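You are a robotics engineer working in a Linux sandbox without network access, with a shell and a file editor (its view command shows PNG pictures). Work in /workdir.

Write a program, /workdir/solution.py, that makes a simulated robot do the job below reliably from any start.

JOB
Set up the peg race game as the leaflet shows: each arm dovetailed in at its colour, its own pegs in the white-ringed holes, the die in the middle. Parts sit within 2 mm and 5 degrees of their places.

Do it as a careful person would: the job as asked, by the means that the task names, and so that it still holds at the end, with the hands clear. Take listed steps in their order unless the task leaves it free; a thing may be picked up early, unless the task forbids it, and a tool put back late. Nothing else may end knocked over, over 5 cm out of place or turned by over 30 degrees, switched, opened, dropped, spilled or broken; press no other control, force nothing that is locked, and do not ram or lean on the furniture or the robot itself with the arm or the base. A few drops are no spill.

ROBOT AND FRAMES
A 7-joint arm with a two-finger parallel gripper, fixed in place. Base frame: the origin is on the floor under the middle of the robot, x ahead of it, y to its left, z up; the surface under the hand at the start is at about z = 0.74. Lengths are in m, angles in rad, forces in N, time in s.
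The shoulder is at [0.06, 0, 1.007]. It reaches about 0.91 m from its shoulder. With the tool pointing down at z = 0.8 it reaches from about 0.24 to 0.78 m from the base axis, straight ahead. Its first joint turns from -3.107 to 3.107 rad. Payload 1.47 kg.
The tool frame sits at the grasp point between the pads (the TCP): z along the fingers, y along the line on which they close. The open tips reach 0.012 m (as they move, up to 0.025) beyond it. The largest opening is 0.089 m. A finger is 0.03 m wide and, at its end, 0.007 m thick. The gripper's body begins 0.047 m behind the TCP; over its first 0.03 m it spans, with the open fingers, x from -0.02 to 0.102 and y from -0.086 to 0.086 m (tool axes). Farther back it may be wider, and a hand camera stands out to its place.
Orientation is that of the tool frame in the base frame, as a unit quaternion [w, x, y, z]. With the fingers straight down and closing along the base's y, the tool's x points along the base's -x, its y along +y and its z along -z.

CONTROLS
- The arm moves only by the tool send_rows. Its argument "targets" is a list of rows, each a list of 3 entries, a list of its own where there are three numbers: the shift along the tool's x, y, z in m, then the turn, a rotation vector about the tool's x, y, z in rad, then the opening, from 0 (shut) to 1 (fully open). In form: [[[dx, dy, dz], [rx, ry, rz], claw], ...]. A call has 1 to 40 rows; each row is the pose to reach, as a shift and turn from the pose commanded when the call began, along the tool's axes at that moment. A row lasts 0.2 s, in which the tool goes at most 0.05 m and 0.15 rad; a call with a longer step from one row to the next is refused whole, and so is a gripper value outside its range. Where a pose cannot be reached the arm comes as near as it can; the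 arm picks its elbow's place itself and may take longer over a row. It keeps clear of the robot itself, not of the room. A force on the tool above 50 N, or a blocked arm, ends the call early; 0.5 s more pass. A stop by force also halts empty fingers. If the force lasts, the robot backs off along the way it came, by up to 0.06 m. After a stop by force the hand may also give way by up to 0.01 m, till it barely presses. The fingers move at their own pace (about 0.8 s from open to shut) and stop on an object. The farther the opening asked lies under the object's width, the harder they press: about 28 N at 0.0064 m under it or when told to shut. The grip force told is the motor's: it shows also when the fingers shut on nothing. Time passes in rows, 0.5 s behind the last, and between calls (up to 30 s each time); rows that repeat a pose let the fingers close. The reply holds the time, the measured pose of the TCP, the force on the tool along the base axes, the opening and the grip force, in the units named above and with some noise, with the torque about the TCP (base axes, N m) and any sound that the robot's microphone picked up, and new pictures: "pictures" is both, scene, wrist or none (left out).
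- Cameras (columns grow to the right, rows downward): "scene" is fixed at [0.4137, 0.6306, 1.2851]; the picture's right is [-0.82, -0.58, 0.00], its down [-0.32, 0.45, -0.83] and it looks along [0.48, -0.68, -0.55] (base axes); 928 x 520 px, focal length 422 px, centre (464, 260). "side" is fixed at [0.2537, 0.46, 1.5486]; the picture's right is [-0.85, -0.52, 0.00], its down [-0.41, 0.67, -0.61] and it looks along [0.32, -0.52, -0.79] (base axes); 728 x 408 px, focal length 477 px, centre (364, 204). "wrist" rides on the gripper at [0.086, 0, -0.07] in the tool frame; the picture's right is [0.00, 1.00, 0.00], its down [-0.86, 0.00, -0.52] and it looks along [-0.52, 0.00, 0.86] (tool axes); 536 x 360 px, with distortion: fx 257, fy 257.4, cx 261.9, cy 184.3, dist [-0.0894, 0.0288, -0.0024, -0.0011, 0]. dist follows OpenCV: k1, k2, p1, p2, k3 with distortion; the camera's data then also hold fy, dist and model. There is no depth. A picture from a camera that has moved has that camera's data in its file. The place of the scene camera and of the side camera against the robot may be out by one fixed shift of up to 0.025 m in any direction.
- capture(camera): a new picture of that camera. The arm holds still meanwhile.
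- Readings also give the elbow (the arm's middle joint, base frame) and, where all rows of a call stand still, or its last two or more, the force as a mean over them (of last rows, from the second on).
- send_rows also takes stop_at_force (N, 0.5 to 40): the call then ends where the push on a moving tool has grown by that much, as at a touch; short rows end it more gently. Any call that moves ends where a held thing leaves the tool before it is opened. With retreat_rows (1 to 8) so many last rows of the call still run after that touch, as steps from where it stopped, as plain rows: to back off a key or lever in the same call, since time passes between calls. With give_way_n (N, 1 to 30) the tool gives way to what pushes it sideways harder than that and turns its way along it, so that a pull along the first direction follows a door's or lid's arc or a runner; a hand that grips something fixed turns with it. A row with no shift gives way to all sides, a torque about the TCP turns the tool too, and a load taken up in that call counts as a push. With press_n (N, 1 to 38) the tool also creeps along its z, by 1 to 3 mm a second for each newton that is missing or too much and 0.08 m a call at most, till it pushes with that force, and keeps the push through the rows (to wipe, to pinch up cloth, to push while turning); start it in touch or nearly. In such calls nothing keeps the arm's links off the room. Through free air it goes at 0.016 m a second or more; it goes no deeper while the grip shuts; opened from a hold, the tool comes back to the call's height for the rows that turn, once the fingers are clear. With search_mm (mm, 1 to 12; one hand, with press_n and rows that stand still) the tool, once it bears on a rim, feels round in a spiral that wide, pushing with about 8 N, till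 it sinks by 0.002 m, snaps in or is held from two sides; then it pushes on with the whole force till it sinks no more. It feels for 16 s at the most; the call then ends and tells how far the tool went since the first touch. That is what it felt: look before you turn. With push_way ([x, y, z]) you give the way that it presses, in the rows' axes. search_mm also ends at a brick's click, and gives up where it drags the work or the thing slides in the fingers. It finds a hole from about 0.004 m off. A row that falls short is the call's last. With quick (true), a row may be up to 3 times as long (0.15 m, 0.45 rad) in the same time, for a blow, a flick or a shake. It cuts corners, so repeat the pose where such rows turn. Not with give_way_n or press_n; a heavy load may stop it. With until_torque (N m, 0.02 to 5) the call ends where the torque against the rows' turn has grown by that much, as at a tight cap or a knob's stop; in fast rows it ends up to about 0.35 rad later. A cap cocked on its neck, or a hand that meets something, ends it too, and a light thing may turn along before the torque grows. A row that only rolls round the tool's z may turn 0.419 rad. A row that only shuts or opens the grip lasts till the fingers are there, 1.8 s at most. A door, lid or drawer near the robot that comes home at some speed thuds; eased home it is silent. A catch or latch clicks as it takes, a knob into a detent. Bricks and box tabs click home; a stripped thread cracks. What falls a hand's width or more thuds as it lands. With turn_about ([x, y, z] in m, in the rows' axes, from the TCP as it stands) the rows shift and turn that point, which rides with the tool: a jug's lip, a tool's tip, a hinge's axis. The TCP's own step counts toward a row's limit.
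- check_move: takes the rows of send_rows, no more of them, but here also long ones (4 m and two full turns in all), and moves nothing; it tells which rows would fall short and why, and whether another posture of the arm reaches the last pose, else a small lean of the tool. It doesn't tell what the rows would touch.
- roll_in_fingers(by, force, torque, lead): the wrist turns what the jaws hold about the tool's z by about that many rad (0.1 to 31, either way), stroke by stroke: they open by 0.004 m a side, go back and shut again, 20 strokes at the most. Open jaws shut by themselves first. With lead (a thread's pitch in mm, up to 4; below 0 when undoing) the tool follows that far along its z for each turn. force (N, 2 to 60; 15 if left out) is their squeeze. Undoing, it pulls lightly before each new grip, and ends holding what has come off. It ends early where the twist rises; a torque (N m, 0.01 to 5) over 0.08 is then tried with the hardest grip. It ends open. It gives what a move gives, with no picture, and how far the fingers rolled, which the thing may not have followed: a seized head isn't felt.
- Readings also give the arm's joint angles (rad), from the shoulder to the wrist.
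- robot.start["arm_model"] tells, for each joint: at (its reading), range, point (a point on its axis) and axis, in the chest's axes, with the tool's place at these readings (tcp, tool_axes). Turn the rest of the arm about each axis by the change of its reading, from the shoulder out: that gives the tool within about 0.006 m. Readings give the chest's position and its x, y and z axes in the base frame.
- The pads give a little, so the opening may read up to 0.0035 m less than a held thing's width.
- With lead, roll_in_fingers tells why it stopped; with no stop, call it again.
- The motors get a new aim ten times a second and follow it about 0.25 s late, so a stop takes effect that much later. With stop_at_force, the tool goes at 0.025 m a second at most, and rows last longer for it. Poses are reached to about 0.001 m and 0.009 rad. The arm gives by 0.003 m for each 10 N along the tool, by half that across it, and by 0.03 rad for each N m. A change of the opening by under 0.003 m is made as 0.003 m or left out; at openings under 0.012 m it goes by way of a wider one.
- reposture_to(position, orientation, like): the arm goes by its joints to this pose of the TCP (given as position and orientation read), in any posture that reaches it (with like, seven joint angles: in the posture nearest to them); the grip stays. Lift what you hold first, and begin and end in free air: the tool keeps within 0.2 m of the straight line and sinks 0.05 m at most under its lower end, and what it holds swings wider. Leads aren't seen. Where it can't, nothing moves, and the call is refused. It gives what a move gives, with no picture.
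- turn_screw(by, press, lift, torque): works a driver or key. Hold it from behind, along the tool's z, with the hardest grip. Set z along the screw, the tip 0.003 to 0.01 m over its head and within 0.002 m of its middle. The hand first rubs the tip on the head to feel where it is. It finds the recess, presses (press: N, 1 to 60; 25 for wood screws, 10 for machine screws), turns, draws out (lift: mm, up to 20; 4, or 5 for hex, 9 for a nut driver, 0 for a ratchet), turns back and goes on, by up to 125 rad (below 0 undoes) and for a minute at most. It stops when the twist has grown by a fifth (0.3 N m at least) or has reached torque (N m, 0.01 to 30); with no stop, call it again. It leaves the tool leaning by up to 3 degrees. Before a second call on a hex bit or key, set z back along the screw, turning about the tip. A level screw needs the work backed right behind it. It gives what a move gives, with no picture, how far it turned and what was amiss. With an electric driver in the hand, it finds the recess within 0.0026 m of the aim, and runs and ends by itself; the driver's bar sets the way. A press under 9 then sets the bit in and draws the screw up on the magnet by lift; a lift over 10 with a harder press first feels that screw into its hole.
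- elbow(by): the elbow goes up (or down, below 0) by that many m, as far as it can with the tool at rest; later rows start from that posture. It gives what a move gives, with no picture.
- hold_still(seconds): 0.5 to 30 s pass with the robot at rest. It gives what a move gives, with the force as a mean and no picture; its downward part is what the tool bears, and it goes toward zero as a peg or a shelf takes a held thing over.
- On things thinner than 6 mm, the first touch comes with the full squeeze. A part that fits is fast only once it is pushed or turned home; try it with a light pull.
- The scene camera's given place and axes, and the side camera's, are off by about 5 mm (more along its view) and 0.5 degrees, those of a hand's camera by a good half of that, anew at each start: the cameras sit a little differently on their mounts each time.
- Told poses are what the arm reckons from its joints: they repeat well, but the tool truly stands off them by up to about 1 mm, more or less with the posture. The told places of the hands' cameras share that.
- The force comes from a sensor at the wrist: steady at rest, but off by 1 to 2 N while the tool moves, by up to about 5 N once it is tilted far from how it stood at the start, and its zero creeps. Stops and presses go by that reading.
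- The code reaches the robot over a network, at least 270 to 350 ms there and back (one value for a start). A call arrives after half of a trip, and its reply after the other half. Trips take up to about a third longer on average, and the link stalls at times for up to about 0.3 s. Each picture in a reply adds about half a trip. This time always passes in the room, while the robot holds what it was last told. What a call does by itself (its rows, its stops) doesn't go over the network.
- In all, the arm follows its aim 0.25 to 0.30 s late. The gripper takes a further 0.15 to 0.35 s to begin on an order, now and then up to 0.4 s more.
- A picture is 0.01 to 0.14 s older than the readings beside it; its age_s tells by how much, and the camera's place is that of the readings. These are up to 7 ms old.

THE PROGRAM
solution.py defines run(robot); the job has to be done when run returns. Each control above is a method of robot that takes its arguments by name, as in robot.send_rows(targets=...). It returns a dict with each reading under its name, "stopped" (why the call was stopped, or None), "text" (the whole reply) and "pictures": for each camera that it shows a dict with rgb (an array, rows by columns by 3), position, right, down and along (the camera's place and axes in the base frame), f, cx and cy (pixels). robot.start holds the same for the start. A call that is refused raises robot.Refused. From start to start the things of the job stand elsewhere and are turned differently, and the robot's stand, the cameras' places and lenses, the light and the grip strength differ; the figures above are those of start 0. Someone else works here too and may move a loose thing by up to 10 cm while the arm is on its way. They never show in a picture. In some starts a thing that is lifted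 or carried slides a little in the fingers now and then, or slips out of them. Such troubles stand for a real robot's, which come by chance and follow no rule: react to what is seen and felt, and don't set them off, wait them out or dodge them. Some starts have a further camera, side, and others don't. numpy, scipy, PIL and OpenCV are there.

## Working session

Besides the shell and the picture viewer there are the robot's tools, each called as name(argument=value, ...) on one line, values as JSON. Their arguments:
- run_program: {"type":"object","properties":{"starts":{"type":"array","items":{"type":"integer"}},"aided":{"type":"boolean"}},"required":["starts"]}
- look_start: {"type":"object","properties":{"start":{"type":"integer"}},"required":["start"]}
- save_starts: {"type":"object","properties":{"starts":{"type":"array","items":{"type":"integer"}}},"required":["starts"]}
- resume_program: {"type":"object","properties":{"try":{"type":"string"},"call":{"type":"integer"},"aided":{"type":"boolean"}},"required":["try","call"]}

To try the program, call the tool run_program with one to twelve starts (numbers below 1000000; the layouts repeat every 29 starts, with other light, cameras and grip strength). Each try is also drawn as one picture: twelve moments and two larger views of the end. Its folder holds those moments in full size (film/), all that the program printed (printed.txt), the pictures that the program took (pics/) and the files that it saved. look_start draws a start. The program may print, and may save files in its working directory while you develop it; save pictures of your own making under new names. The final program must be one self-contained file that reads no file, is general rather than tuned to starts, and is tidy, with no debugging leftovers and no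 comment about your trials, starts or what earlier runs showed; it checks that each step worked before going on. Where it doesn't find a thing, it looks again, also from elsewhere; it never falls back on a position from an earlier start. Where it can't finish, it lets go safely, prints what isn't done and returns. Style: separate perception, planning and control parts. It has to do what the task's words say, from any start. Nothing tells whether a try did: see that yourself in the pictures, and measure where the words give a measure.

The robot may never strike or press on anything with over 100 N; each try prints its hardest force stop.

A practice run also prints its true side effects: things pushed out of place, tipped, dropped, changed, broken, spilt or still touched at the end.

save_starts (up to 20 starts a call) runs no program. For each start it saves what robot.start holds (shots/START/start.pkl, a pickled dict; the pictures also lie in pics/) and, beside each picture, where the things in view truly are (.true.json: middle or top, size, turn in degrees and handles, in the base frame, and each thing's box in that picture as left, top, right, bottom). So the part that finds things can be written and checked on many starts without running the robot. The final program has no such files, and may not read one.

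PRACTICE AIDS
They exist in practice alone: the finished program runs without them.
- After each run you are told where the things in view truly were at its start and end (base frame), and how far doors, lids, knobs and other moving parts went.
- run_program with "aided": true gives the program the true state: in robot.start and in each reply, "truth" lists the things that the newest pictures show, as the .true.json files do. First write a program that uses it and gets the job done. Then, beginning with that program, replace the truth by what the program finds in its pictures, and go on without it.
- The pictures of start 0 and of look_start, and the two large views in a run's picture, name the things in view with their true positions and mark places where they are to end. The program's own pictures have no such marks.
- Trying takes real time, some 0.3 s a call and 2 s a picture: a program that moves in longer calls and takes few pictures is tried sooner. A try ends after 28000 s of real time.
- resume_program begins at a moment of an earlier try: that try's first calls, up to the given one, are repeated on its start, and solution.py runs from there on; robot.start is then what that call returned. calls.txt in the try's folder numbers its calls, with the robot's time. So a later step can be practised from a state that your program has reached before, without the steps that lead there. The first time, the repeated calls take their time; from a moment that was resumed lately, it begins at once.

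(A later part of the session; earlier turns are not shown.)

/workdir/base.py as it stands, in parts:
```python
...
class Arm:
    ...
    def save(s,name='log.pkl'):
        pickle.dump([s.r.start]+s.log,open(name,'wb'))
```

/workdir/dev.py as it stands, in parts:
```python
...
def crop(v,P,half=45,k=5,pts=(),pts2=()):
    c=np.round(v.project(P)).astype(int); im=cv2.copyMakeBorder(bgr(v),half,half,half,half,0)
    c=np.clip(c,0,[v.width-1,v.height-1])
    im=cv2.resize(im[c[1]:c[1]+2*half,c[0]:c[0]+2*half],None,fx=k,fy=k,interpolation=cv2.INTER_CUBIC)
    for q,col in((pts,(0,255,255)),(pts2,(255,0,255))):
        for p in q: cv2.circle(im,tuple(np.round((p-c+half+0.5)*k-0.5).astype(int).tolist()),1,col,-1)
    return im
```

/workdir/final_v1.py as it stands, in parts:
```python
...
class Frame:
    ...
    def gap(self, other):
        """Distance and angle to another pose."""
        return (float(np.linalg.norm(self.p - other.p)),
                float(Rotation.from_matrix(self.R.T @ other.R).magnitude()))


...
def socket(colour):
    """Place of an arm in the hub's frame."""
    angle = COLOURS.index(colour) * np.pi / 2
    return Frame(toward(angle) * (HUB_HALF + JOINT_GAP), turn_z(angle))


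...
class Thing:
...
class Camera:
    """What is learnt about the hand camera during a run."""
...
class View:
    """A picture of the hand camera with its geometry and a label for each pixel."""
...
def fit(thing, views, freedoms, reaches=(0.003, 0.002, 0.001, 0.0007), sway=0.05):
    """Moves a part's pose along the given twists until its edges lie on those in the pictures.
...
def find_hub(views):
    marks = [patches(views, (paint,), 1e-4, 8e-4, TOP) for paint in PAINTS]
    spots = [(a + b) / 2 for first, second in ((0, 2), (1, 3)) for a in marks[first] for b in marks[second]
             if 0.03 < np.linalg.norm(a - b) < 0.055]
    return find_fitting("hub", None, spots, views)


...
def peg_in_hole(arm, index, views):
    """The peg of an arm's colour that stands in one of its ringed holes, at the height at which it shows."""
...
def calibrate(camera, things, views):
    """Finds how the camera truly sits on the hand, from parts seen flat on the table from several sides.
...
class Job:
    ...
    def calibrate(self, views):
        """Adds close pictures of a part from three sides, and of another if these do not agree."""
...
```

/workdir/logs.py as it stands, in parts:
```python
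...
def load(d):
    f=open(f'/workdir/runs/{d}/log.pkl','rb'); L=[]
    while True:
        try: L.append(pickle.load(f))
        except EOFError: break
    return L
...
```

run_program(starts=[203,204,205,206,207,208,209,210,211,212,213,214], aided=false)

```text
start 203: the program ran to its end; ended at 1279 s after 739 calls; force stops 0; side effects: none; picture: runs/023_start203/film.png
truly, at the start (base frame, m): game hub middle [0.527, -0.041, 0.749], turned -29.0 degrees; game arm middle [0.415, 0.087, 0.749], turned -76.0 degrees; game arm middle [0.525, -0.364, 0.749], turned 123.0 degrees; game arm middle [0.528, -0.178, 0.749], turned -43.0 degrees; game arm middle [0.433, 0.221, 0.749], turned -112.0 degrees; game peg middle [0.543, 0.271, 0.759], turned 71.0 degrees; game peg middle [0.626, 0.319, 0.759], turned 120.0 degrees; game peg middle [0.65, 0.116, 0.764], turned -112.0 degrees; game peg middle [0.774, 0.203, 0.759], turned -136.0 degrees; game peg middle [0.657, -0.212, 0.759], turned -166.0 degrees; game peg middle [0.631, -0.107, 0.759], turned 139.0 degrees; game peg middle [0.632, -0.344, 0.764], turned -94.0 degrees; game peg middle [0.629, -0.38, 0.764], turned -94.0 degrees; game die middle [0.642, -0.455, 0.749], turned 57.0 degrees; peg block middle [0.656, 0.132, 0.749], turned -112.0 degrees; rusty bearing middle [0.485, 0.55, 0.747], turned -90.0 degrees
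truly, at the end (base frame, m): game hub middle [0.34, -0.289, 0.749], turned 0.0 degrees; game arm middle [0.34, -0.371, 0.749], turned 179.0 degrees; game arm middle [0.422, -0.29, 0.749], turned -90.0 degrees; game arm middle [0.34, -0.208, 0.749], turned 0.0 degrees; game arm middle [0.258, -0.289, 0.749], turned 90.0 degrees; game peg middle [0.356, -0.168, 0.764], turned 26.0 degrees; game peg middle [0.356, -0.411, 0.764], turned 75.0 degrees; game peg middle [0.462, -0.273, 0.764], turned -157.0 degrees; game peg middle [0.219, -0.272, 0.764], turned 43.0 degrees; game peg middle [0.323, -0.41, 0.764], turned 149.0 degrees; game peg middle [0.218, -0.306, 0.764], turned 49.0 degrees; game peg middle [0.323, -0.168, 0.764], turned -27.0 degrees; game peg middle [0.462, -0.306, 0.764], turned -162.0 degrees; game die middle [0.341, -0.29, 0.759], turned 90.0 degrees; peg block middle [0.633, -0.326, 0.749], turned -94.0 degrees
Looking again: the green arm slipped out of the fingers.
Looking again: the blue peg slipped out of the fingers.
Looking again: the blue peg slipped out of the fingers.
The game is set up.

start 204: the program ran to its end; ended at 776 s after 411 calls; force stops 0; side effects: none; picture: runs/023_start204/film.png
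truly, at the start (base frame, m): game hub middle [0.558, 0.155, 0.749], turned -107.0 degrees; game arm middle [0.415, 0.184, 0.749], turned -93.0 degrees; game arm middle [0.502, -0.239, 0.749], turned 165.0 degrees; game arm middle [0.596, 0.013, 0.749], turned 68.0 degrees; game arm middle [0.508, 0.446, 0.749], turned -179.0 degrees; game peg middle [0.632, 0.507, 0.759], turned -83.0 degrees; game peg middle [0.617, 0.466, 0.759], turned -41.0 degrees; game peg middle [0.668, 0.236, 0.759], turned 149.0 degrees; game peg middle [0.86, 0.228, 0.759], turned 133.0 degrees; game peg middle [0.567, -0.183, 0.759], turned 16.0 degrees; game peg middle [0.564, -0.132, 0.747], turned 89.0 degrees; game peg middle [0.73, -0.095, 0.759], turned -21.0 degrees; game peg middle [0.564, -0.239, 0.759], turned -5.0 degrees; game die middle [0.591, -0.368, 0.749], turned -134.0 degrees; peg block middle [0.634, -0.148, 0.749], turned -84.0 degrees
truly, at the end (base frame, m): game hub middle [0.422, 0.0, 0.749], turned -130.0 degrees; game arm middle [0.36, 0.053, 0.749], turned 50.0 degrees; game arm middle [0.369, -0.061, 0.749], turned 140.0 degrees; game arm middle [0.484, -0.052, 0.749], turned -131.0 degrees; game arm middle [0.476, 0.062, 0.749], turned -41.0 degrees; game peg middle [0.503, -0.091, 0.764], turned -101.0 degrees; game peg middle [0.318, 0.066, 0.764], turned -36.0 degrees; game peg middle [0.331, -0.081, 0.764], turned 109.0 degrees; game peg middle [0.489, 0.103, 0.764], turned -66.0 degrees; game peg middle [0.339, 0.091, 0.764], turned 43.0 degrees; game peg middle [0.514, 0.081, 0.764], turned 114.0 degrees; game peg middle [0.525, -0.066, 0.764], turned 29.0 degrees; game peg middle [0.356, -0.103, 0.764], turned 6.0 degrees; game die middle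 [0.422, 0.0, 0.759], turned -131.0 degrees; peg block middle [0.634, -0.148, 0.749], turned -84.0 degrees
Looking again: the yellow arm is not where it was.
The game is set up.

start 205: the program ran to its end; ended at 616 s after 335 calls; force stops 0; side effects: none; picture: runs/023_start205/film.png
truly, at the start (base frame, m): game hub middle [0.557, -0.028, 0.749], turned -145.0 degrees; game arm middle [0.507, 0.14, 0.749], turned -118.0 degrees; game arm middle [0.436, -0.4, 0.749], turned 94.0 degrees; game arm middle [0.45, -0.236, 0.749], turned 72.0 degrees; game arm middle [0.651, 0.315, 0.749], turned 121.0 degrees; game peg middle [0.871, 0.177, 0.759], turned 40.0 degrees; game peg middle [0.86, 0.126, 0.759], turned 68.0 degrees; game peg middle [0.694, 0.146, 0.764], turned -92.0 degrees; game peg middle [0.677, 0.04, 0.759], turned -109.0 degrees; game peg middle [0.653, -0.355, 0.759], turned 108.0 degrees; game peg middle [0.708, -0.26, 0.764], turned -91.0 degrees; game peg middle [0.695, -0.401, 0.759], turned 90.0 degrees; game peg middle [0.653, -0.287, 0.759], turned -174.0 degrees; game die middle [0.51, -0.538, 0.749], turned -4.0 degrees; peg block middle [0.694, 0.164, 0.749], turned -92.0 degrees
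truly, at the end (base frame, m): game hub middle [0.454, -0.061, 0.749], turned 129.0 degrees; game arm middle [0.516, -0.008, 0.749], turned -50.0 degrees; game arm middle [0.402, 0.002, 0.749], turned 39.0 degrees; game arm middle [0.39, -0.113, 0.749], turned 129.0 degrees; game arm middle [0.506, -0.123, 0.749], turned -140.0 degrees; game peg middle [0.348, -0.125, 0.764], turned -33.0 degrees; game peg middle [0.557, 0.005, 0.764], turned -139.0 degrees; game peg middle [0.389, 0.043, 0.764], turned -97.0 degrees; game peg middle [0.519, -0.165, 0.764], turned -136.0 degrees; game peg middle [0.536, 0.03, 0.764], turned 148.0 degrees; game peg middle [0.544, -0.143, 0.764], turned -29.0 degrees; game peg middle [0.369, -0.151, 0.764], turned 16.0 degrees; game peg middle [0.364, 0.023, 0.764], turned -112.0 degrees; game die middle [0.454, -0.061, 0.759], turned 40.0 degrees; peg block middle [0.707, -0.278, 0.749], turned -91.0 degrees
The game is set up.

start 206: the program ran to its end; ended at 600 s after 326 calls; force stops 0; side effects: none; picture: runs/023_start206/film.png
truly, at the start (base frame, m): game hub middle [0.441, -0.341, 0.749], turned -96.0 degrees; game arm middle [0.501, -0.193, 0.749], turned -171.0 degrees; game arm middle [0.16, -0.461, 0.749], turned -11.0 degrees; game arm middle [0.244, -0.367, 0.749], turned -151.0 degrees; game arm middle [0.631, -0.059, 0.749], turned -101.0 degrees; game peg middle [0.876, -0.233, 0.759], turned 24.0 degrees; game peg middle [0.824, -0.231, 0.759], turned -80.0 degrees; game peg middle [0.633, -0.284, 0.759], turned 93.0 degrees; game peg middle [0.674, -0.25, 0.759], turned -45.0 degrees; game peg middle [0.363, -0.449, 0.759], turned -90.0 degrees; game peg middle [0.291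, -0.577, 0.759], turned 120.0 degrees; game peg middle [0.432, -0.632, 0.759], turned -175.0 degrees; game peg middle [0.325, -0.635, 0.759], turned -34.0 degrees; game die middle [0.265, -0.62, 0.749], turned 12.0 degrees; peg block middle [0.781, -0.201, 0.749], turned -135.0 degrees
truly, at the end (base frame, m): game hub middle [0.362, -0.282, 0.749], turned -99.0 degrees; game arm middle [0.282, -0.269, 0.749], turned 81.0 degrees; game arm middle [0.348, -0.363, 0.749], turned 170.0 degrees; game arm middle [0.442, -0.296, 0.749], turned -100.0 degrees; game arm middle [0.375, -0.202, 0.749], turned -10.0 degrees; game peg middle [0.478, -0.319, 0.764], turned 163.0 degrees; game peg middle [0.245, -0.247, 0.764], turned -133.0 degrees; game peg middle [0.325, -0.4, 0.764], turned 61.0 degrees; game peg middle [0.398, -0.165, 0.764], turned -54.0 degrees; game peg middle [0.24, -0.279, 0.764], turned -77.0 degrees; game peg middle [0.365, -0.16, 0.764], turned 155.0 degrees; game peg middle [0.484, -0.286, 0.764], turned -118.0 degrees; game peg middle [0.358, -0.405, 0.764], turned -21.0 degrees; game die middle [0.362, -0.282, 0.759], turned 81.0 degrees; peg block middle [0.4, -0.583, 0.749], turned -135.0 degrees
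The game is set up.

start 207: the program ran to its end; ended at 659 s after 365 calls; force stops 0; side effects: none; picture: runs/023_start207/film.png
truly, at the start (base frame, m): game hub middle [0.597, -0.062, 0.749], turned 41.0 degrees; game arm middle [0.478, 0.096, 0.749], turned 35.0 degrees; game arm middle [0.375, -0.369, 0.749], turned -157.0 degrees; game arm middle [0.496, -0.201, 0.749], turned 61.0 degrees; game arm middle [0.46, 0.249, 0.749], turned 24.0 degrees; game peg middle [0.597, 0.227, 0.759], turned -95.0 degrees; game peg middle [0.694, 0.102, 0.759], turned -169.0 degrees; game peg middle [0.593, 0.098, 0.759], turned -18.0 degrees; game peg middle [0.699, 0.018, 0.759], turned 173.0 degrees; game peg middle [0.488, -0.283, 0.759], turned -21.0 degrees; game peg middle [0.612, -0.198, 0.759], turned -147.0 degrees; game peg middle [0.562, -0.312, 0.759], turned 179.0 degrees; game peg middle [0.772, -0.42, 0.759], turned 174.0 degrees; game die middle [0.635, -0.47, 0.749], turned 151.0 degrees
truly, at the end (base frame, m): game hub middle [0.479, -0.054, 0.749], turned 39.0 degrees; game arm middle [0.531, -0.117, 0.749], turned -141.0 degrees; game arm middle [0.543, -0.002, 0.749], turned -51.0 degrees; game arm middle [0.427, 0.009, 0.749], turned 40.0 degrees; game arm middle [0.416, -0.105, 0.749], turned 130.0 degrees; game peg middle [0.414, 0.051, 0.764], turned -103.0 degrees; game peg middle [0.542, -0.158, 0.764], turned -174.0 degrees; game peg middle [0.564, 0.036, 0.764], turned -23.0 degrees; game peg middle [0.375, -0.119, 0.764], turned -79.0 degrees; game peg middle [0.568, -0.137, 0.764], turned -5.0 degrees; game peg middle [0.396, -0.143, 0.764], turned -152.0 degrees; game peg middle [0.389, 0.03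, 0.764], turned -119.0 degrees; game peg middle [0.585, 0.01, 0.764], turned 146.0 degrees; game die middle [0.48, -0.053, 0.759], turned -141.0 degrees; peg block middle [0.645, -0.33, 0.749], turned -90.0 degrees
Looking again: the green peg slipped out of the fingers.
The game is set up.

start 208: the program ran to its end; ended at 662 s after 366 calls; force stops 0; side effects: none; picture: runs/023_start208/film.png
truly, at the start (base frame, m): game hub middle [0.44, -0.359, 0.749], turned -65.0 degrees; game arm middle [0.565, -0.07, 0.749], turned -124.0 degrees; game arm middle [0.229, -0.46, 0.749], turned -133.0 degrees; game arm middle [0.268, -0.369, 0.749], turned -162.0 degrees; game arm middle [0.68, -0.011, 0.749], turned 27.0 degrees; game peg middle [0.874, -0.176, 0.759], turned 71.0 degrees; game peg middle [0.613, -0.229, 0.759], turned 96.0 degrees; game peg middle [0.741, -0.3, 0.748], turned 52.0 degrees; game peg middle [0.633, -0.363, 0.759], turned 94.0 degrees; game peg middle [0.498, -0.449, 0.759], turned -94.0 degrees; game peg middle [0.431, -0.528, 0.764], turned -136.0 degrees; game peg middle [0.423, -0.637, 0.759], turned 80.0 degrees; game peg middle [0.355, -0.66, 0.759], turned 71.0 degrees; game die middle [0.306, -0.59, 0.749], turned -140.0 degrees; peg block middle [0.719, -0.232, 0.749], turned -133.0 degrees
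truly, at the end (base frame, m): game hub middle [0.396, -0.207, 0.749], turned 11.0 degrees; game arm middle [0.412, -0.287, 0.749], turned -169.0 degrees; game arm middle [0.477, -0.191, 0.749], turned -79.0 degrees; game arm middle [0.381, -0.127, 0.749], turned 11.0 degrees; game arm middle [0.317, -0.223, 0.749], turned 102.0 degrees; game peg middle [0.356, -0.091, 0.764], turned 105.0 degrees; game peg middle [0.436, -0.323, 0.764], turned 84.0 degrees; game peg middle [0.512, -0.167, 0.764], turned -157.0 degrees; game peg middle [0.274, -0.215, 0.764], turned 16.0 degrees; game peg middle [0.403, -0.329, 0.764], turned -60.0 degrees; game peg middle [0.281, -0.248, 0.764], turned -124.0 degrees; game peg middle [0.389, -0.085, 0.764], turned 46.0 degrees; game peg middle [0.519, -0.2, 0.764], turned 150.0 degrees; game die middle [0.397, -0.207, 0.759], turned -79.0 degrees; peg block middle [0.418, -0.54, 0.749], turned -136.0 degrees
The game is set up.

start 209: the program ran to its end; ended at 813 s after 430 calls; force stops 0; side effects: none; picture: runs/023_start209/film.png
truly, at the start (base frame, m): game hub middle [0.62, 0.011, 0.749], turned 90.0 degrees; game arm middle [0.48, 0.128, 0.749], turned 27.0 degrees; game arm middle [0.447, -0.303, 0.749], turned -105.0 degrees; game arm middle [0.544, -0.109, 0.749], turned -4.0 degrees; game arm middle [0.399, 0.293, 0.749], turned 50.0 degrees; game peg middle [0.753, 0.238, 0.759], turned 177.0 degrees; game peg middle [0.607, 0.27, 0.759], turned -177.0 degrees; game peg middle [0.642, 0.158, 0.759], turned -179.0 degrees; game peg middle [0.709, 0.287, 0.759], turned 149.0 degrees; game peg middle [0.671, -0.162, 0.759], turned -123.0 degrees; game peg middle [0.724, -0.216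, 0.759], turned -128.0 degrees; game peg middle [0.626, -0.384, 0.759], turned 53.0 degrees; game peg middle [0.807, -0.344, 0.759], turned -168.0 degrees; game die middle [0.565, -0.36, 0.749], turned 45.0 degrees
truly, at the end (base frame, m): game hub middle [0.37, -0.058, 0.749], turned 121.0 degrees; game arm middle [0.44, -0.016, 0.749], turned -60.0 degrees; game arm middle [0.328, 0.013, 0.749], turned 31.0 degrees; game arm middle [0.299, -0.099, 0.749], turned 120.0 degrees; game arm middle [0.411, -0.128, 0.749], turned -150.0 degrees; game peg middle [0.256, -0.105, 0.764], turned -107.0 degrees; game peg middle [0.483, -0.011, 0.764], turned 146.0 degrees; game peg middle [0.321, 0.055, 0.764], turned 99.0 degrees; game peg middle [0.417, -0.171, 0.764], turned 160.0 degrees; game peg middle [0.466, 0.018, 0.764], turned -160.0 degrees; game peg middle [0.445, -0.154, 0.764], turned -143.0 degrees; game peg middle [0.273, -0.134, 0.764], turned -164.0 degrees; game peg middle [0.293, 0.038, 0.764], turned 177.0 degrees; game die middle [0.37, -0.058, 0.759], turned 121.0 degrees; peg block middle [0.645, -0.28, 0.749], turned -90.0 degrees
Looking again: the blue arm slipped out of the fingers.
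Looking again: the yellow arm slipped out of the fingers.
The game is set up.

start 210: the program ran to its end; ended at 717 s after 385 calls; force stops 0; side effects: none; picture: runs/023_start210/film.png
truly, at the start (base frame, m): game hub middle [0.604, 0.113, 0.749], turned -109.0 degrees; game arm middle [0.458, 0.214, 0.749], turned 176.0 degrees; game arm middle [0.483, -0.242, 0.749], turned -149.0 degrees; game arm middle [0.463, 0.01, 0.749], turned -27.0 degrees; game arm middle [0.521, 0.418, 0.749], turned -104.0 degrees; game peg middle [0.558, 0.357, 0.759], turned -3.0 degrees; game peg middle [0.58, 0.209, 0.759], turned -24.0 degrees; game peg middle [0.671, 0.22, 0.759], turned 109.0 degrees; game peg middle [0.569, 0.249, 0.759], turned -68.0 degrees; game peg middle [0.509, -0.079, 0.759], turned 75.0 degrees; game peg middle [0.676, -0.065, 0.759], turned -59.0 degrees; game peg middle [0.473, -0.129, 0.759], turned -32.0 degrees; game peg middle [0.764, -0.214, 0.759], turned -71.0 degrees; game die middle [0.601, -0.353, 0.749], turned 147.0 degrees; peg block middle [0.645, 0.31, 0.749], turned -90.0 degrees
truly, at the end (base frame, m): game hub middle [0.342, -0.357, 0.749], turned -100.0 degrees; game arm middle [0.261, -0.344, 0.749], turned 80.0 degrees; game arm middle [0.328, -0.438, 0.749], turned 170.0 degrees; game arm middle [0.422, -0.37, 0.749], turned -99.0 degrees; game arm middle [0.355, -0.277, 0.749], turned -9.0 degrees; game peg middle [0.465, -0.361, 0.764], turned -125.0 degrees; game peg middle [0.219, -0.353, 0.764], turned -168.0 degrees; game peg middle [0.337, -0.48, 0.764], turned -35.0 degrees; game peg middle [0.378, -0.241, 0.764], turned -122.0 degrees; game peg middle [0.224, -0.321,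 0.764], turned -2.0 degrees; game peg middle [0.345, -0.235, 0.764], turned -69.0 degrees; game peg middle [0.459, -0.394, 0.764], turned -63.0 degrees; game peg middle [0.305, -0.475, 0.764], turned -59.0 degrees; game die middle [0.342, -0.357, 0.759], turned 171.0 degrees
The game is set up.

start 211: the program ran to its end; ended at 705 s after 375 calls; force stops 0; side effects: none; picture: runs/023_start211/film.png
truly, at the start (base frame, m): game hub middle [0.582, 0.091, 0.749], turned 179.0 degrees; game arm middle [0.436, 0.197, 0.749], turned -98.0 degrees; game arm middle [0.421, -0.259, 0.749], turned -4.0 degrees; game arm middle [0.542, -0.068, 0.749], turned -5.0 degrees; game arm middle [0.422, 0.302, 0.749], turned -141.0 degrees; game peg middle [0.673, 0.359, 0.747], turned -17.0 degrees; game peg middle [0.562, 0.268, 0.759], turned 122.0 degrees; game peg middle [0.781, 0.285, 0.759], turned 170.0 degrees; game peg middle [0.72, 0.247, 0.759], turned 152.0 degrees; game peg middle [0.549, -0.281, 0.759], turned 116.0 degrees; game peg middle [0.637, -0.166, 0.759], turned -95.0 degrees; game peg middle [0.598, -0.374, 0.759], turned 25.0 degrees; game peg middle [0.561, -0.328, 0.759], turned 75.0 degrees; game die middle [0.553, -0.485, 0.749], turned -35.0 degrees
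truly, at the end (base frame, m): game hub middle [0.361, -0.027, 0.749], turned -141.0 degrees; game arm middle [0.31, 0.035, 0.749], turned 40.0 degrees; game arm middle [0.298, -0.079, 0.749], turned 129.0 degrees; game arm middle [0.413, -0.09, 0.749], turned -141.0 degrees; game arm middle [0.425, 0.025, 0.749], turned -50.0 degrees; game peg middle [0.424, -0.132, 0.764], turned -140.0 degrees; game peg middle [0.272, 0.056, 0.764], turned -18.0 degrees; game peg middle [0.257, -0.091, 0.764], turned -105.0 degrees; game peg middle [0.445, 0.063, 0.764], turned 102.0 degrees; game peg middle [0.297, 0.076, 0.764], turned 156.0 degrees; game peg middle [0.466, 0.037, 0.764], turned -78.0 degrees; game peg middle [0.45, -0.111, 0.764], turned 42.0 degrees; game peg middle [0.277, -0.116, 0.764], turned 69.0 degrees; game die middle [0.361, -0.027, 0.759], turned 39.0 degrees; peg block middle [0.645, -0.28, 0.749], turned -90.0 degrees
The game is set up.

start 212: the program ran to its end; ended at 645 s after 354 calls; force stops 0; side effects: none; picture: runs/023_start212/film.png
truly, at the start (base frame, m): game hub middle [0.607, 0.006, 0.749], turned -58.0 degrees; game arm middle [0.434, 0.244, 0.749], turned -39.0 degrees; game arm middle [0.369, -0.205, 0.749], turned 173.0 degrees; game arm middle [0.356, -0.045, 0.749], turned 34.0 degrees; game arm middle [0.462, 0.365, 0.749], turned -70.0 degrees; game peg middle [0.73, 0.371, 0.759], turned -117.0 degrees; game peg middle [0.502, 0.493, 0.759], turned 149.0 degrees; game peg middle [0.604, 0.321, 0.759], turned 158.0 degrees; game peg middle [0.772, 0.349, 0.759], turned 161.0 degrees; game peg middle [0.546, -0.099, 0.759], turned -38.0 degrees; game peg middle [0.729, -0.027, 0.759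], turned 90.0 degrees; game peg middle [0.528, -0.168, 0.759], turned -149.0 degrees; game peg middle [0.636, -0.279, 0.759], turned -84.0 degrees; game die middle [0.575, -0.219, 0.749], turned 9.0 degrees; peg block middle [0.645, 0.36, 0.749], turned -90.0 degrees
truly, at the end (base frame, m): game hub middle [0.503, 0.065, 0.749], turned -100.0 degrees; game arm middle [0.423, 0.078, 0.749], turned 80.0 degrees; game arm middle [0.489, -0.016, 0.749], turned 170.0 degrees; game arm middle [0.583, 0.05, 0.749], turned -100.0 degrees; game arm middle [0.518, 0.144, 0.749], turned -10.0 degrees; game peg middle [0.625, 0.06, 0.764], turned -83.0 degrees; game peg middle [0.38, 0.068, 0.764], turned 159.0 degrees; game peg middle [0.499, -0.058, 0.764], turned 125.0 degrees; game peg middle [0.509, 0.187, 0.764], turned 106.0 degrees; game peg middle [0.386, 0.101, 0.764], turned -3.0 degrees; game peg middle [0.541, 0.18, 0.764], turned 13.0 degrees; game peg middle [0.619, 0.027, 0.764], turned -136.0 degrees; game peg middle [0.466, -0.053, 0.764], turned -4.0 degrees; game die middle [0.503, 0.064, 0.759], turned -10.0 degrees; peg block middle [0.645, -0.18, 0.749], turned -90.0 degrees
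The game is set up.

start 213: the program ran to its end; ended at 672 s after 365 calls; force stops 0; side effects: none; picture: runs/023_start213/film.png
truly, at the start (base frame, m): game hub middle [0.528, 0.053, 0.749], turned 44.0 degrees; game arm middle [0.609, 0.211, 0.749], turned -34.0 degrees; game arm middle [0.436, -0.206, 0.749], turned -86.0 degrees; game arm middle [0.479, -0.098, 0.749], turned 10.0 degrees; game arm middle [0.427, 0.451, 0.749], turned -79.0 degrees; game peg middle [0.698, 0.304, 0.759], turned 176.0 degrees; game peg middle [0.702, 0.343, 0.759], turned -100.0 degrees; game peg middle [0.703, 0.259, 0.759], turned 88.0 degrees; game peg middle [0.568, 0.345, 0.759], turned -33.0 degrees; game peg middle [0.558, -0.087, 0.759], turned -44.0 degrees; game peg middle [0.606, -0.058, 0.759], turned -32.0 degrees; game peg middle [0.734, -0.222, 0.759], turned 14.0 degrees; game peg middle [0.709, -0.116, 0.759], turned 104.0 degrees; game die middle [0.528, -0.305, 0.749], turned 18.0 degrees; peg block middle [0.645, -0.18, 0.749], turned -90.0 degrees
truly, at the end (base frame, m): game hub middle [0.427, 0.128, 0.749], turned 60.0 degrees; game arm middle [0.498, 0.087, 0.749], turned -120.0 degrees; game arm middle [0.467, 0.199, 0.749], turned -30.0 degrees; game arm middle [0.356, 0.168, 0.749], turned 61.0 degrees; game arm middle [0.386, 0.056, 0.749], turned 151.0 degrees; game peg middle [0.33, 0.202, 0.764], turned -146.0 degrees; game peg middle [0.54, 0.082, 0.764], turned -62.0 degrees; game peg middle [0.472, 0.242, 0.764], turned 13.0 degrees; game peg middle [0.352, 0.03, 0.764], turned -85.0 degrees; game peg middle [0.524, 0.053, 0.764], turned -29.0 degrees; game peg middle [0.381, 0.013, 0.764], turned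 -16.0 degrees; game peg middle [0.313, 0.173, 0.764], turned 119.0 degrees; game peg middle [0.501, 0.225, 0.764], turned -173.0 degrees; game die middle [0.427, 0.128, 0.759], turned 150.0 degrees; peg block middle [0.645, -0.18, 0.749], turned -90.0 degrees
Looking again: something lies where nothing was.
The game is set up.

start 214: the program ran to its end; ended at 548 s after 325 calls; force stops 0; side effects: none; picture: runs/023_start214/film.png
truly, at the start (base frame, m): game hub middle [0.538, 0.166, 0.749], turned -47.0 degrees; game arm middle [0.501, 0.366, 0.749], turned -94.0 degrees; game arm middle [0.364, -0.153, 0.749], turned -122.0 degrees; game arm middle [0.48, -0.015, 0.749], turned -26.0 degrees; game arm middle [0.433, 0.52, 0.749], turned 27.0 degrees; game peg middle [0.574, 0.541, 0.759], turned 21.0 degrees; game peg middle [0.756, 0.443, 0.759], turned -161.0 degrees; game peg middle [0.608, 0.284, 0.759], turned 120.0 degrees; game peg middle [0.676, 0.292, 0.759], turned 120.0 degrees; game peg middle [0.554, -0.022, 0.759], turned 108.0 degrees; game peg middle [0.642, -0.015, 0.759], turned -26.0 degrees; game peg middle [0.592, -0.086, 0.759], turned -154.0 degrees; game peg middle [0.568, -0.192, 0.759], turned 53.0 degrees; game die middle [0.652, -0.264, 0.749], turned -50.0 degrees; peg block middle [0.645, 0.41, 0.749], turned -90.0 degrees
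truly, at the end (base frame, m): game hub middle [0.414, 0.164, 0.749], turned -20.0 degrees; game arm middle [0.387, 0.087, 0.749], turned 160.0 degrees; game arm middle [0.491, 0.136, 0.749], turned -110.0 degrees; game arm middle [0.442, 0.24, 0.749], turned -20.0 degrees; game arm middle [0.338, 0.191, 0.749], turned 70.0 degrees; game peg middle [0.47, 0.272, 0.764], turned -43.0 degrees; game peg middle [0.358, 0.055, 0.764], turned 111.0 degrees; game peg middle [0.534, 0.137, 0.764], turned 145.0 degrees; game peg middle [0.295, 0.189, 0.764], turned 145.0 degrees; game peg middle [0.389, 0.043, 0.764], turned 111.0 degrees; game peg middle [0.306, 0.22, 0.764], turned 22.0 degrees; game peg middle [0.44, 0.283, 0.764], turned -106.0 degrees; game peg middle [0.522, 0.106, 0.764], turned 79.0 degrees; game die middle [0.414, 0.163, 0.759], turned -20.0 degrees; peg block middle [0.645, -0.13, 0.749], turned -90.0 degrees
The game is set up.
```

```bash
cd /workdir && md5sum solution.py final_v1.py && ls runs | tail -13 && ls runs/023_start203 && ls runs/023_start203/film && cat runs/023_start203/printed.txt
```

```text
a6c1c5c4542411cfab0517291e30f702  solution.py
a6c1c5c4542411cfab0517291e30f702  final_v1.py
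022_start113
023_start203
023_start204
023_start205
023_start206
023_start207
023_start208
023_start209
023_start210
023_start211
023_start212
023_start213
023_start214
calls.txt
film
film.png
pics
printed.txt
solution.py
00_0s.png
01_50s.png
02_88s.png
03_143s.png
04_204s.png
05_319s.png
06_438s.png
07_634s.png
08_742s.png
09_920s.png
10_1075s.png
11_1279s.png
Looking again: the green arm slipped out of the fingers.
Looking again: the blue peg slipped out of the fingers.
Looking again: the blue peg slipped out of the fingers.
The game is set up.
```

View /workdir/runs/023_start203/film.png

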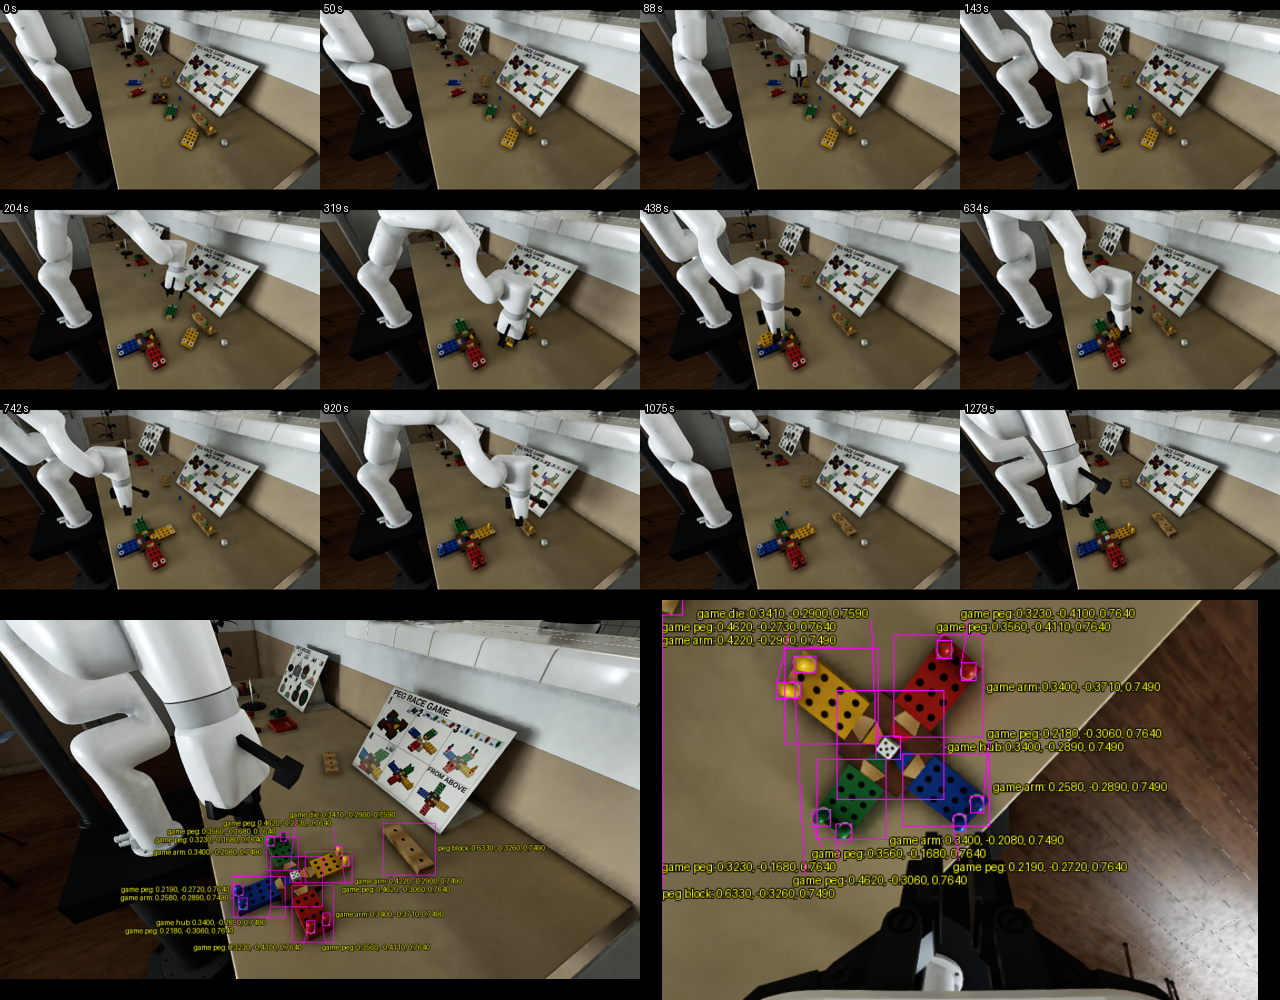

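```bash
cd /workdir && cat > measure.py <<'EOF'
"""rows: start | hub x y z yaw | 4 arms x y z yaw | 8 pegs x y z | die x y z yaw   (mm, degrees; as reported)"""
import sys, numpy as np
def R(a): a=np.radians(a); return np.array([[np.cos(a),-np.sin(a)],[np.sin(a),np.cos(a)]])
def q(a): return abs((a+45)%90-45)
for line in open(sys.argv[1]):
    if not line.strip(): continue
    s,h,a,p,d=line.split('|'); f=lambda t,n:np.array(t.split(),float).reshape(-1,n)
    h,a,p,d=f(h,4)[0],f(a,4),f(p,3),f(d,4)[0]
    assert len(a)==4 and len(p)==8
    da=[min(np.linalg.norm(np.r_[x[:2]-h[:2]-R(h[3]+90*k)@[81,0],x[2]-749]) for k in range(4)) for x in a]
    holes=[np.r_[x[:2]+R(x[3]+90)@[40,y],764] for x in a for y in(-16.5,16.5)]
    dist=np.linalg.norm(p[:,None]-np.array(holes),axis=2)
    print(s,'arms %.1f mm %.0f deg | pegs %.1f mm, holes filled %d | die %.1f mm %.0f deg'%(max(da),max(q(x[3]-h[3]) for x in a),dist.min(1).max(),len(set(dist.argmin(1))),np.linalg.norm(np.r_[d[:2]-h[:2],d[2]-759]),q(d[3]-h[3])))
EOF
cat > end023.txt <<'EOF'
203|340 -289 749 0|340 -371 749 179 422 -290 749 -90 340 -208 749 0 258 -289 749 90|356 -168 764 356 -411 764 462 -273 764 219 -272 764 323 -410 764 218 -306 764 323 -168 764 462 -306 764|341 -290 759 90
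204|422 0 749 -130|360 53 749 50 369 -61 749 140 484 -52 749 -131 476 62 749 -41|503 -91 764 318 66 764 331 -81 764 489 103 764 339 91 764 514 81 764 525 -66 764 356 -103 764|422 0 759 -131
205|454 -61 749 129|516 -8 749 -50 402 2 749 39 390 -113 749 129 506 -123 749 -140|348 -125 764 557 5 764 389 43 764 519 -165 764 536 30 764 544 -143 764 369 -151 764 364 23 764|454 -61 759 40
206|362 -282 749 -99|282 -269 749 81 348 -363 749 170 442 -296 749 -100 375 -202 749 -10|478 -319 764 245 -247 764 325 -400 764 398 -165 764 240 -279 764 365 -160 764 484 -286 764 358 -405 764|362 -282 759 81
207|479 -54 749 39|531 -117 749 -141 543 -2 749 -51 427 9 749 40 416 -105 749 130|414 51 764 542 -158 764 564 36 764 375 -119 764 568 -137 764 396 -143 764 389 30 764 585 10 764|480 -53 759 -141
208|396 -207 749 11|412 -287 749 -169 477 -191 749 -79 381 -127 749 11 317 -223 749 102|356 -91 764 436 -323 764 512 -167 764 274 -215 764 403 -329 764 281 -248 764 389 -85 764 519 -200 764|397 -207 759 -79
209|370 -58 749 121|440 -16 749 -60 328 13 749 31 299 -99 749 120 411 -128 749 -150|256 -105 764 483 -11 764 321 55 764 417 -171 764 466 18 764 445 -154 764 273 -134 764 293 38 764|370 -58 759 121
210|342 -357 749 -100|261 -344 749 80 328 -438 749 170 422 -370 749 -99 355 -277 749 -9|465 -361 764 219 -353 764 337 -480 764 378 -241 764 224 -321 764 345 -235 764 459 -394 764 305 -475 764|342 -357 759 171
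211|361 -27 749 -141|310 35 749 40 298 -79 749 129 413 -90 749 -141 425 25 749 -50|424 -132 764 272 56 764 257 -91 764 445 63 764 297 76 764 466 37 764 450 -111 764 277 -116 764|361 -27 759 39
212|503 65 749 -100|423 78 749 80 489 -16 749 170 583 50 749 -100 518 144 749 -10|625 60 764 380 68 764 499 -58 764 509 187 764 386 101 764 541 180 764 619 27 764 466 -53 764|503 64 759 -10
213|427 128 749 60|498 87 749 -120 467 199 749 -30 356 168 749 61 386 56 749 151|330 202 764 540 82 764 472 242 764 352 30 764 524 53 764 381 13 764 313 173 764 501 225 764|427 128 759 150
214|414 164 749 -20|387 87 749 160 491 136 749 -110 442 240 749 -20 338 191 749 70|470 272 764 358 55 764 534 137 764 295 189 764 389 43 764 306 220 764 440 283 764 522 106 764|414 163 759 -20
EOF
python3 measure.py end023.txt
cat > ends.py <<'EOF'
import sys,glob
from PIL import Image,ImageDraw
dirs=sorted(glob.glob('runs/%s_start*'%sys.argv[1]))
W,H=500,400
out=Image.new('RGB',(4*W,H*-(-len(dirs)//4)))
for k,d in enumerate(dirs):
    pics=sorted(glob.glob(d+'/pics/*wrist.png'),key=lambda f:int(f.split('/')[-1].split('_')[0]))
    im=Image.open(pics[-2]).convert('RGB').crop((110,20,410,260)).resize((W,H),Image.LANCZOS)
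    ImageDraw.Draw(im).text((5,5),d[5:],fill='white')
    out.paste(im,(k%4*W,k//4*H))
out.save('v/ends_%s.png'%sys.argv[1])
EOF
python3 ends.py 023
```

```text
203 arms 1.4 mm 1 deg | pegs 1.1 mm, holes filled 8 | die 1.4 mm 0 deg
204 arms 1.9 mm 1 deg | pegs 1.0 mm, holes filled 8 | die 0.0 mm 1 deg
205 arms 2.2 mm 1 deg | pegs 0.8 mm, holes filled 8 | die 0.0 mm 1 deg
206 arms 1.7 mm 1 deg | pegs 0.7 mm, holes filled 8 | die 0.0 mm 0 deg
207 arms 1.5 mm 1 deg | pegs 1.4 mm, holes filled 8 | die 1.4 mm 0 deg
208 arms 1.6 mm 1 deg | pegs 1.2 mm, holes filled 8 | die 1.0 mm 0 deg
209 arms 1.7 mm 1 deg | pegs 1.0 mm, holes filled 8 | die 0.0 mm 0 deg
210 arms 1.6 mm 1 deg | pegs 1.4 mm, holes filled 8 | die 0.0 mm 1 deg
211 arms 1.5 mm 1 deg | pegs 1.5 mm, holes filled 8 | die 0.0 mm 0 deg
212 arms 1.2 mm 0 deg | pegs 1.0 mm, holes filled 8 | die 1.0 mm 0 deg
213 arms 1.9 mm 1 deg | pegs 1.1 mm, holes filled 8 | die 0.0 mm 0 deg
214 arms 1.1 mm 0 deg | pegs 1.2 mm, holes filled 8 | die 1.0 mm 0 deg
```

View /workdir/v/ends_023.png

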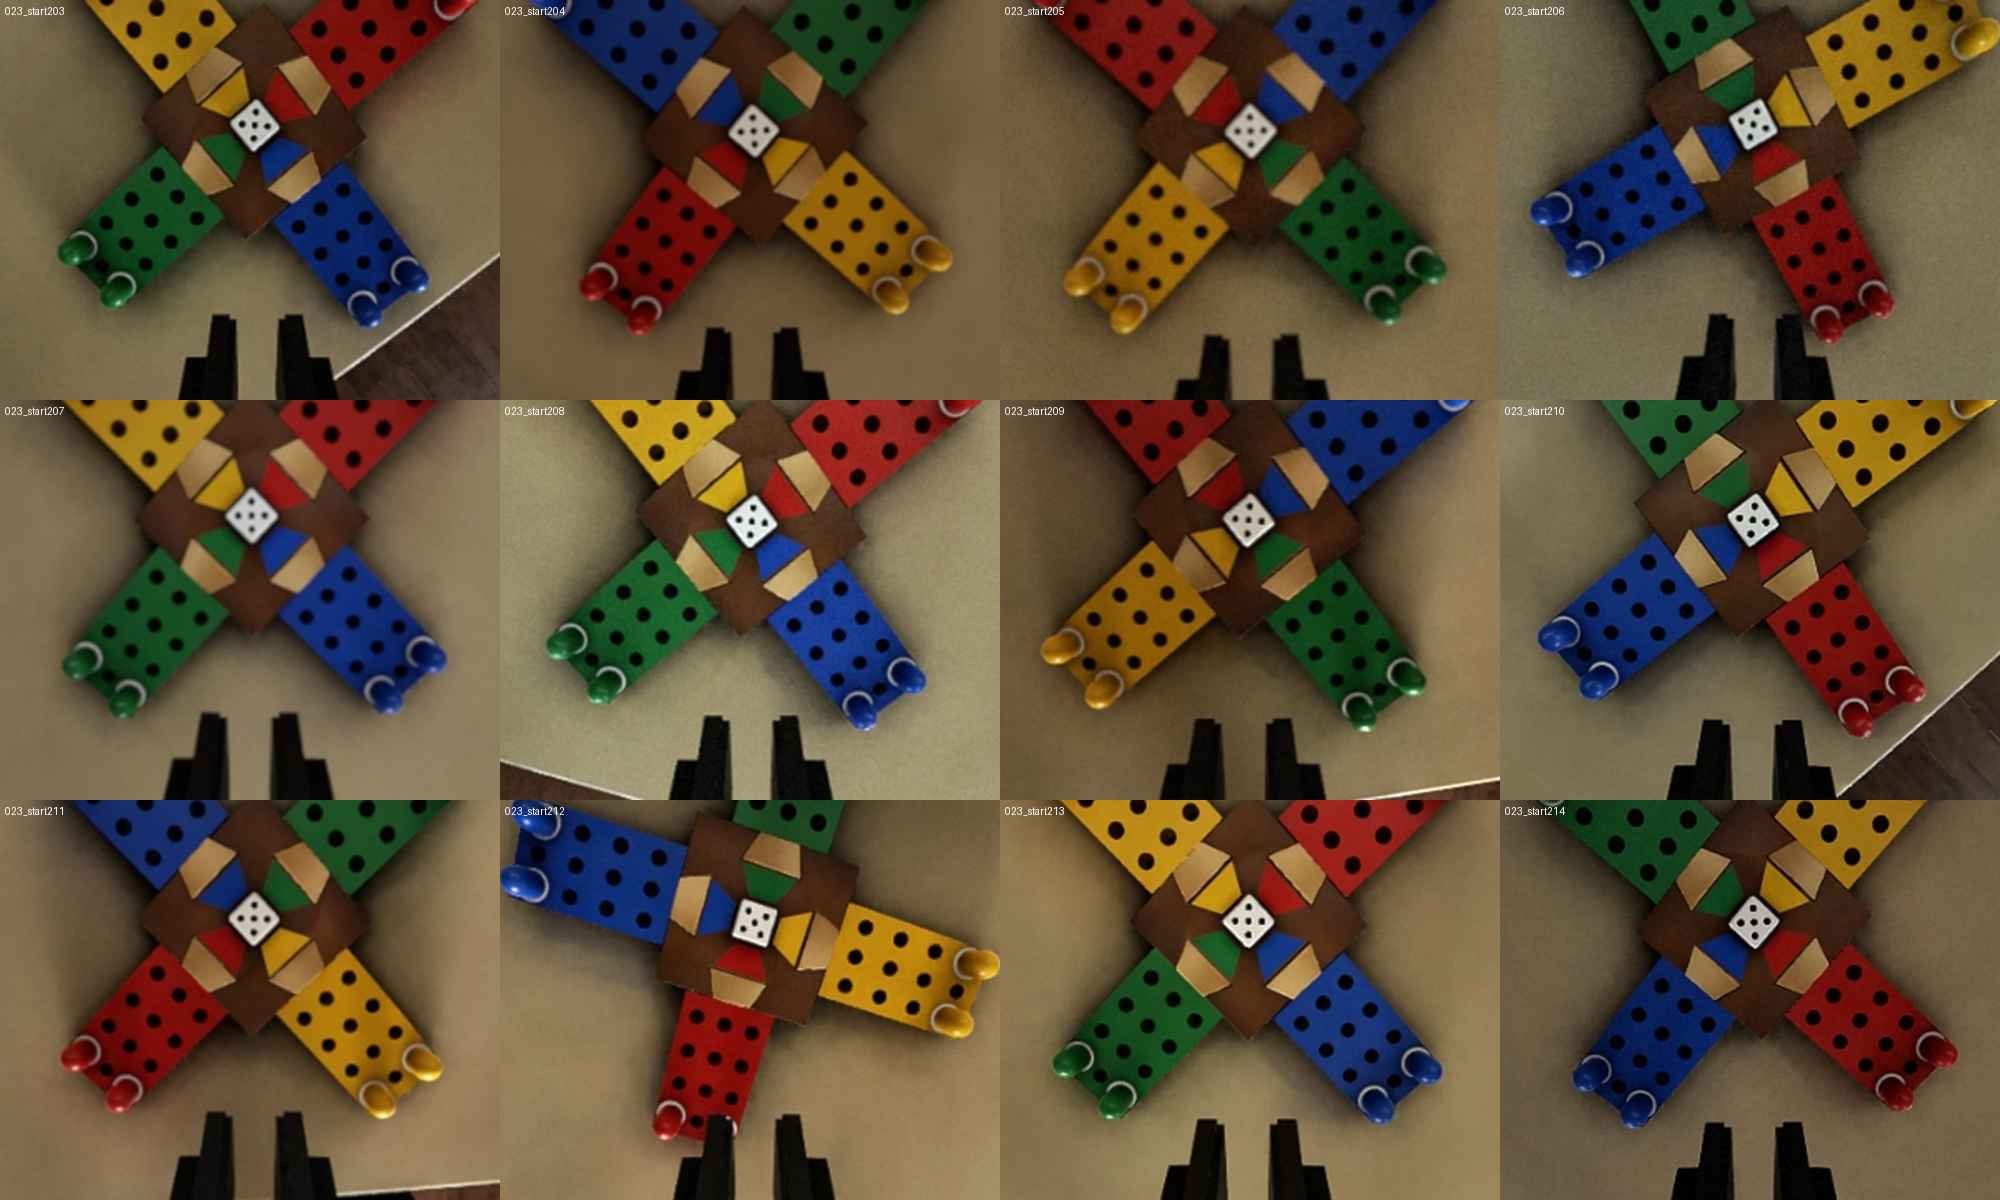

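```bash
cd /workdir && ls runs/023_start205/pics | tail -8; f=$(ls runs/023_start205/pics/*wrist*.json | tail -1); echo $f; cat $f; echo; tail -5 runs/023_start205/calls.txt | cut -c1-300
```

```text
373_wrist.json
373_wrist.png
375_wrist.json
375_wrist.png
378_wrist.json
378_wrist.png
381_wrist.json
381_wrist.png
runs/023_start205/pics/381_wrist.json
{"position": [0.4483, -0.0723, 0.998], "right": [0.8764, -0.4817, 0.0011], "down": [-0.4612, -0.8386, 0.29], "along": [-0.1388, -0.2547, -0.957], "f": 257.0, "cx": 261.9, "cy": 184.3, "fy": 257.4, "dist": [-0.0894, 0.0288, -0.0024, -0.0011, 0], "model": "radial", "age_s": 0.035}
331 607.3 s send_rows
332 607.9 s check_move
333 611.4 s send_rows
334 613.0 s send_rows
335 615.7 s reposture_to
```

```bash
cd /workdir && cat > fine.py <<'EOF'
"""Arm poses against the hub, from the last three close pictures of each try."""
import sys,glob,json,numpy as np
from PIL import Image
from scipy.spatial.transform import Rotation
import final_v1 as S
CAM=np.array([[0,1,0],[-0.857,0,-0.515],[-0.515,0,0.857]]).T
def view(f,cam):
    j=json.load(open(f[:-4]+'.json')); j['rgb']=np.array(Image.open(f).convert('RGB'))
    Rt=Rotation.from_matrix(np.c_[j['right'],j['down'],j['along']]@CAM.T)
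    x,y,z,w=Rt.as_quat()
    return S.View(dict(pictures={'wrist':j},opening=0.012,orientation=[w,x,y,z],position=np.array(j['position'])-Rt.apply(S.CAMERA_AT)),cam)
for d in sorted(glob.glob('runs/%s_start*'%sys.argv[1])):
    cam=S.Camera()
    views=[view(f,cam) for f in sorted(glob.glob(d+'/pics/*wrist.png'),key=lambda f:int(f.split('/')[-1].split('_')[0]))[-3:]]
    hub=S.find_hub(views)
    if hub is None: print(d,'hub not found'); continue
    arms=[S.Thing('arm',hub.pose@S.socket(c),c) for c in S.COLOURS]
    S.calibrate(cam,[hub]+arms,views)
    out=[]
    for a in arms:
        r=S.fit(a,views,S.FLAT); place=hub.pose@S.socket(a.colour); m=(0.036,0,0)
        pegs=sum(S.peg_in_hole(a,k,views) is not None for k in S.RINGED)
        out.append('%s %.1fmm %.1fdeg n%d p%d'%(a.colour[0],1000*np.linalg.norm(r.pose(m)-place(m)),np.degrees(r.pose.gap(place)[1]),r.count,pegs))
    print(d[5:],' | '.join(out))
EOF
python3 fine.py 023
```

```text
023_start203 g 0.3mm 0.5deg n502 p2 | b 0.6mm 0.1deg n498 p2 | r 0.2mm 0.4deg n392 p2 | y 0.5mm 0.2deg n368 p2
023_start204 g 0.1mm 0.0deg n368 p2 | b 0.7mm 0.6deg n386 p2 | r 1.0mm 0.8deg n494 p2 | y 0.3mm 0.1deg n501 p2
023_start205 g 0.7mm 0.4deg n473 p2 | b 0.6mm 0.4deg n384 p2 | r 1.1mm 0.8deg n384 p2 | y 0.8mm 0.3deg n522 p2
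023_start206 g 0.6mm 0.6deg n370 p2 | b 0.2mm 0.2deg n447 p2 | r 0.4mm 0.1deg n502 p2 | y 0.5mm 0.3deg n401 p2
023_start207 g 0.8mm 0.7deg n487 p2 | b 1.0mm 0.7deg n480 p2 | r 0.4mm 0.1deg n353 p2 | y 1.1mm 0.4deg n352 p2
023_start208 g 0.2mm 0.0deg n480 p2 | b 0.6mm 0.5deg n480 p2 | r 0.4mm 0.1deg n360 p2 | y 0.5mm 0.2deg n353 p2
023_start209 g 0.5mm 0.3deg n480 p2 | b 0.6mm 0.3deg n371 p2 | r 0.7mm 0.5deg n342 p2 | y 0.8mm 0.2deg n493 p2
023_start210 g 0.3mm 0.1deg n333 p2 | b 0.3mm 0.1deg n494 p2 | r 0.6mm 0.1deg n529 p2 | y 0.6mm 0.3deg n351 p2
023_start211 g 0.3mm 0.3deg n370 p2 | b 0.7mm 0.4deg n349 p2 | r 0.3mm 0.3deg n478 p2 | y 0.3mm 0.2deg n487 p2
023_start212 g 0.3mm 0.0deg n381 p2 | b 0.4mm 0.1deg n401 p2 | r 0.5mm 0.6deg n507 p2 | y 0.6mm 0.6deg n416 p2
023_start213 g 0.3mm 0.1deg n504 p2 | b 0.6mm 0.1deg n480 p2 | r 0.4mm 0.3deg n368 p2 | y 0.3mm 0.0deg n355 p2
023_start214 g 0.5mm 0.0deg n368 p2 | b 0.6mm 0.0deg n519 p2 | r 0.2mm 0.0deg n488 p2 | y 0.4mm 0.4deg n365 p2
```

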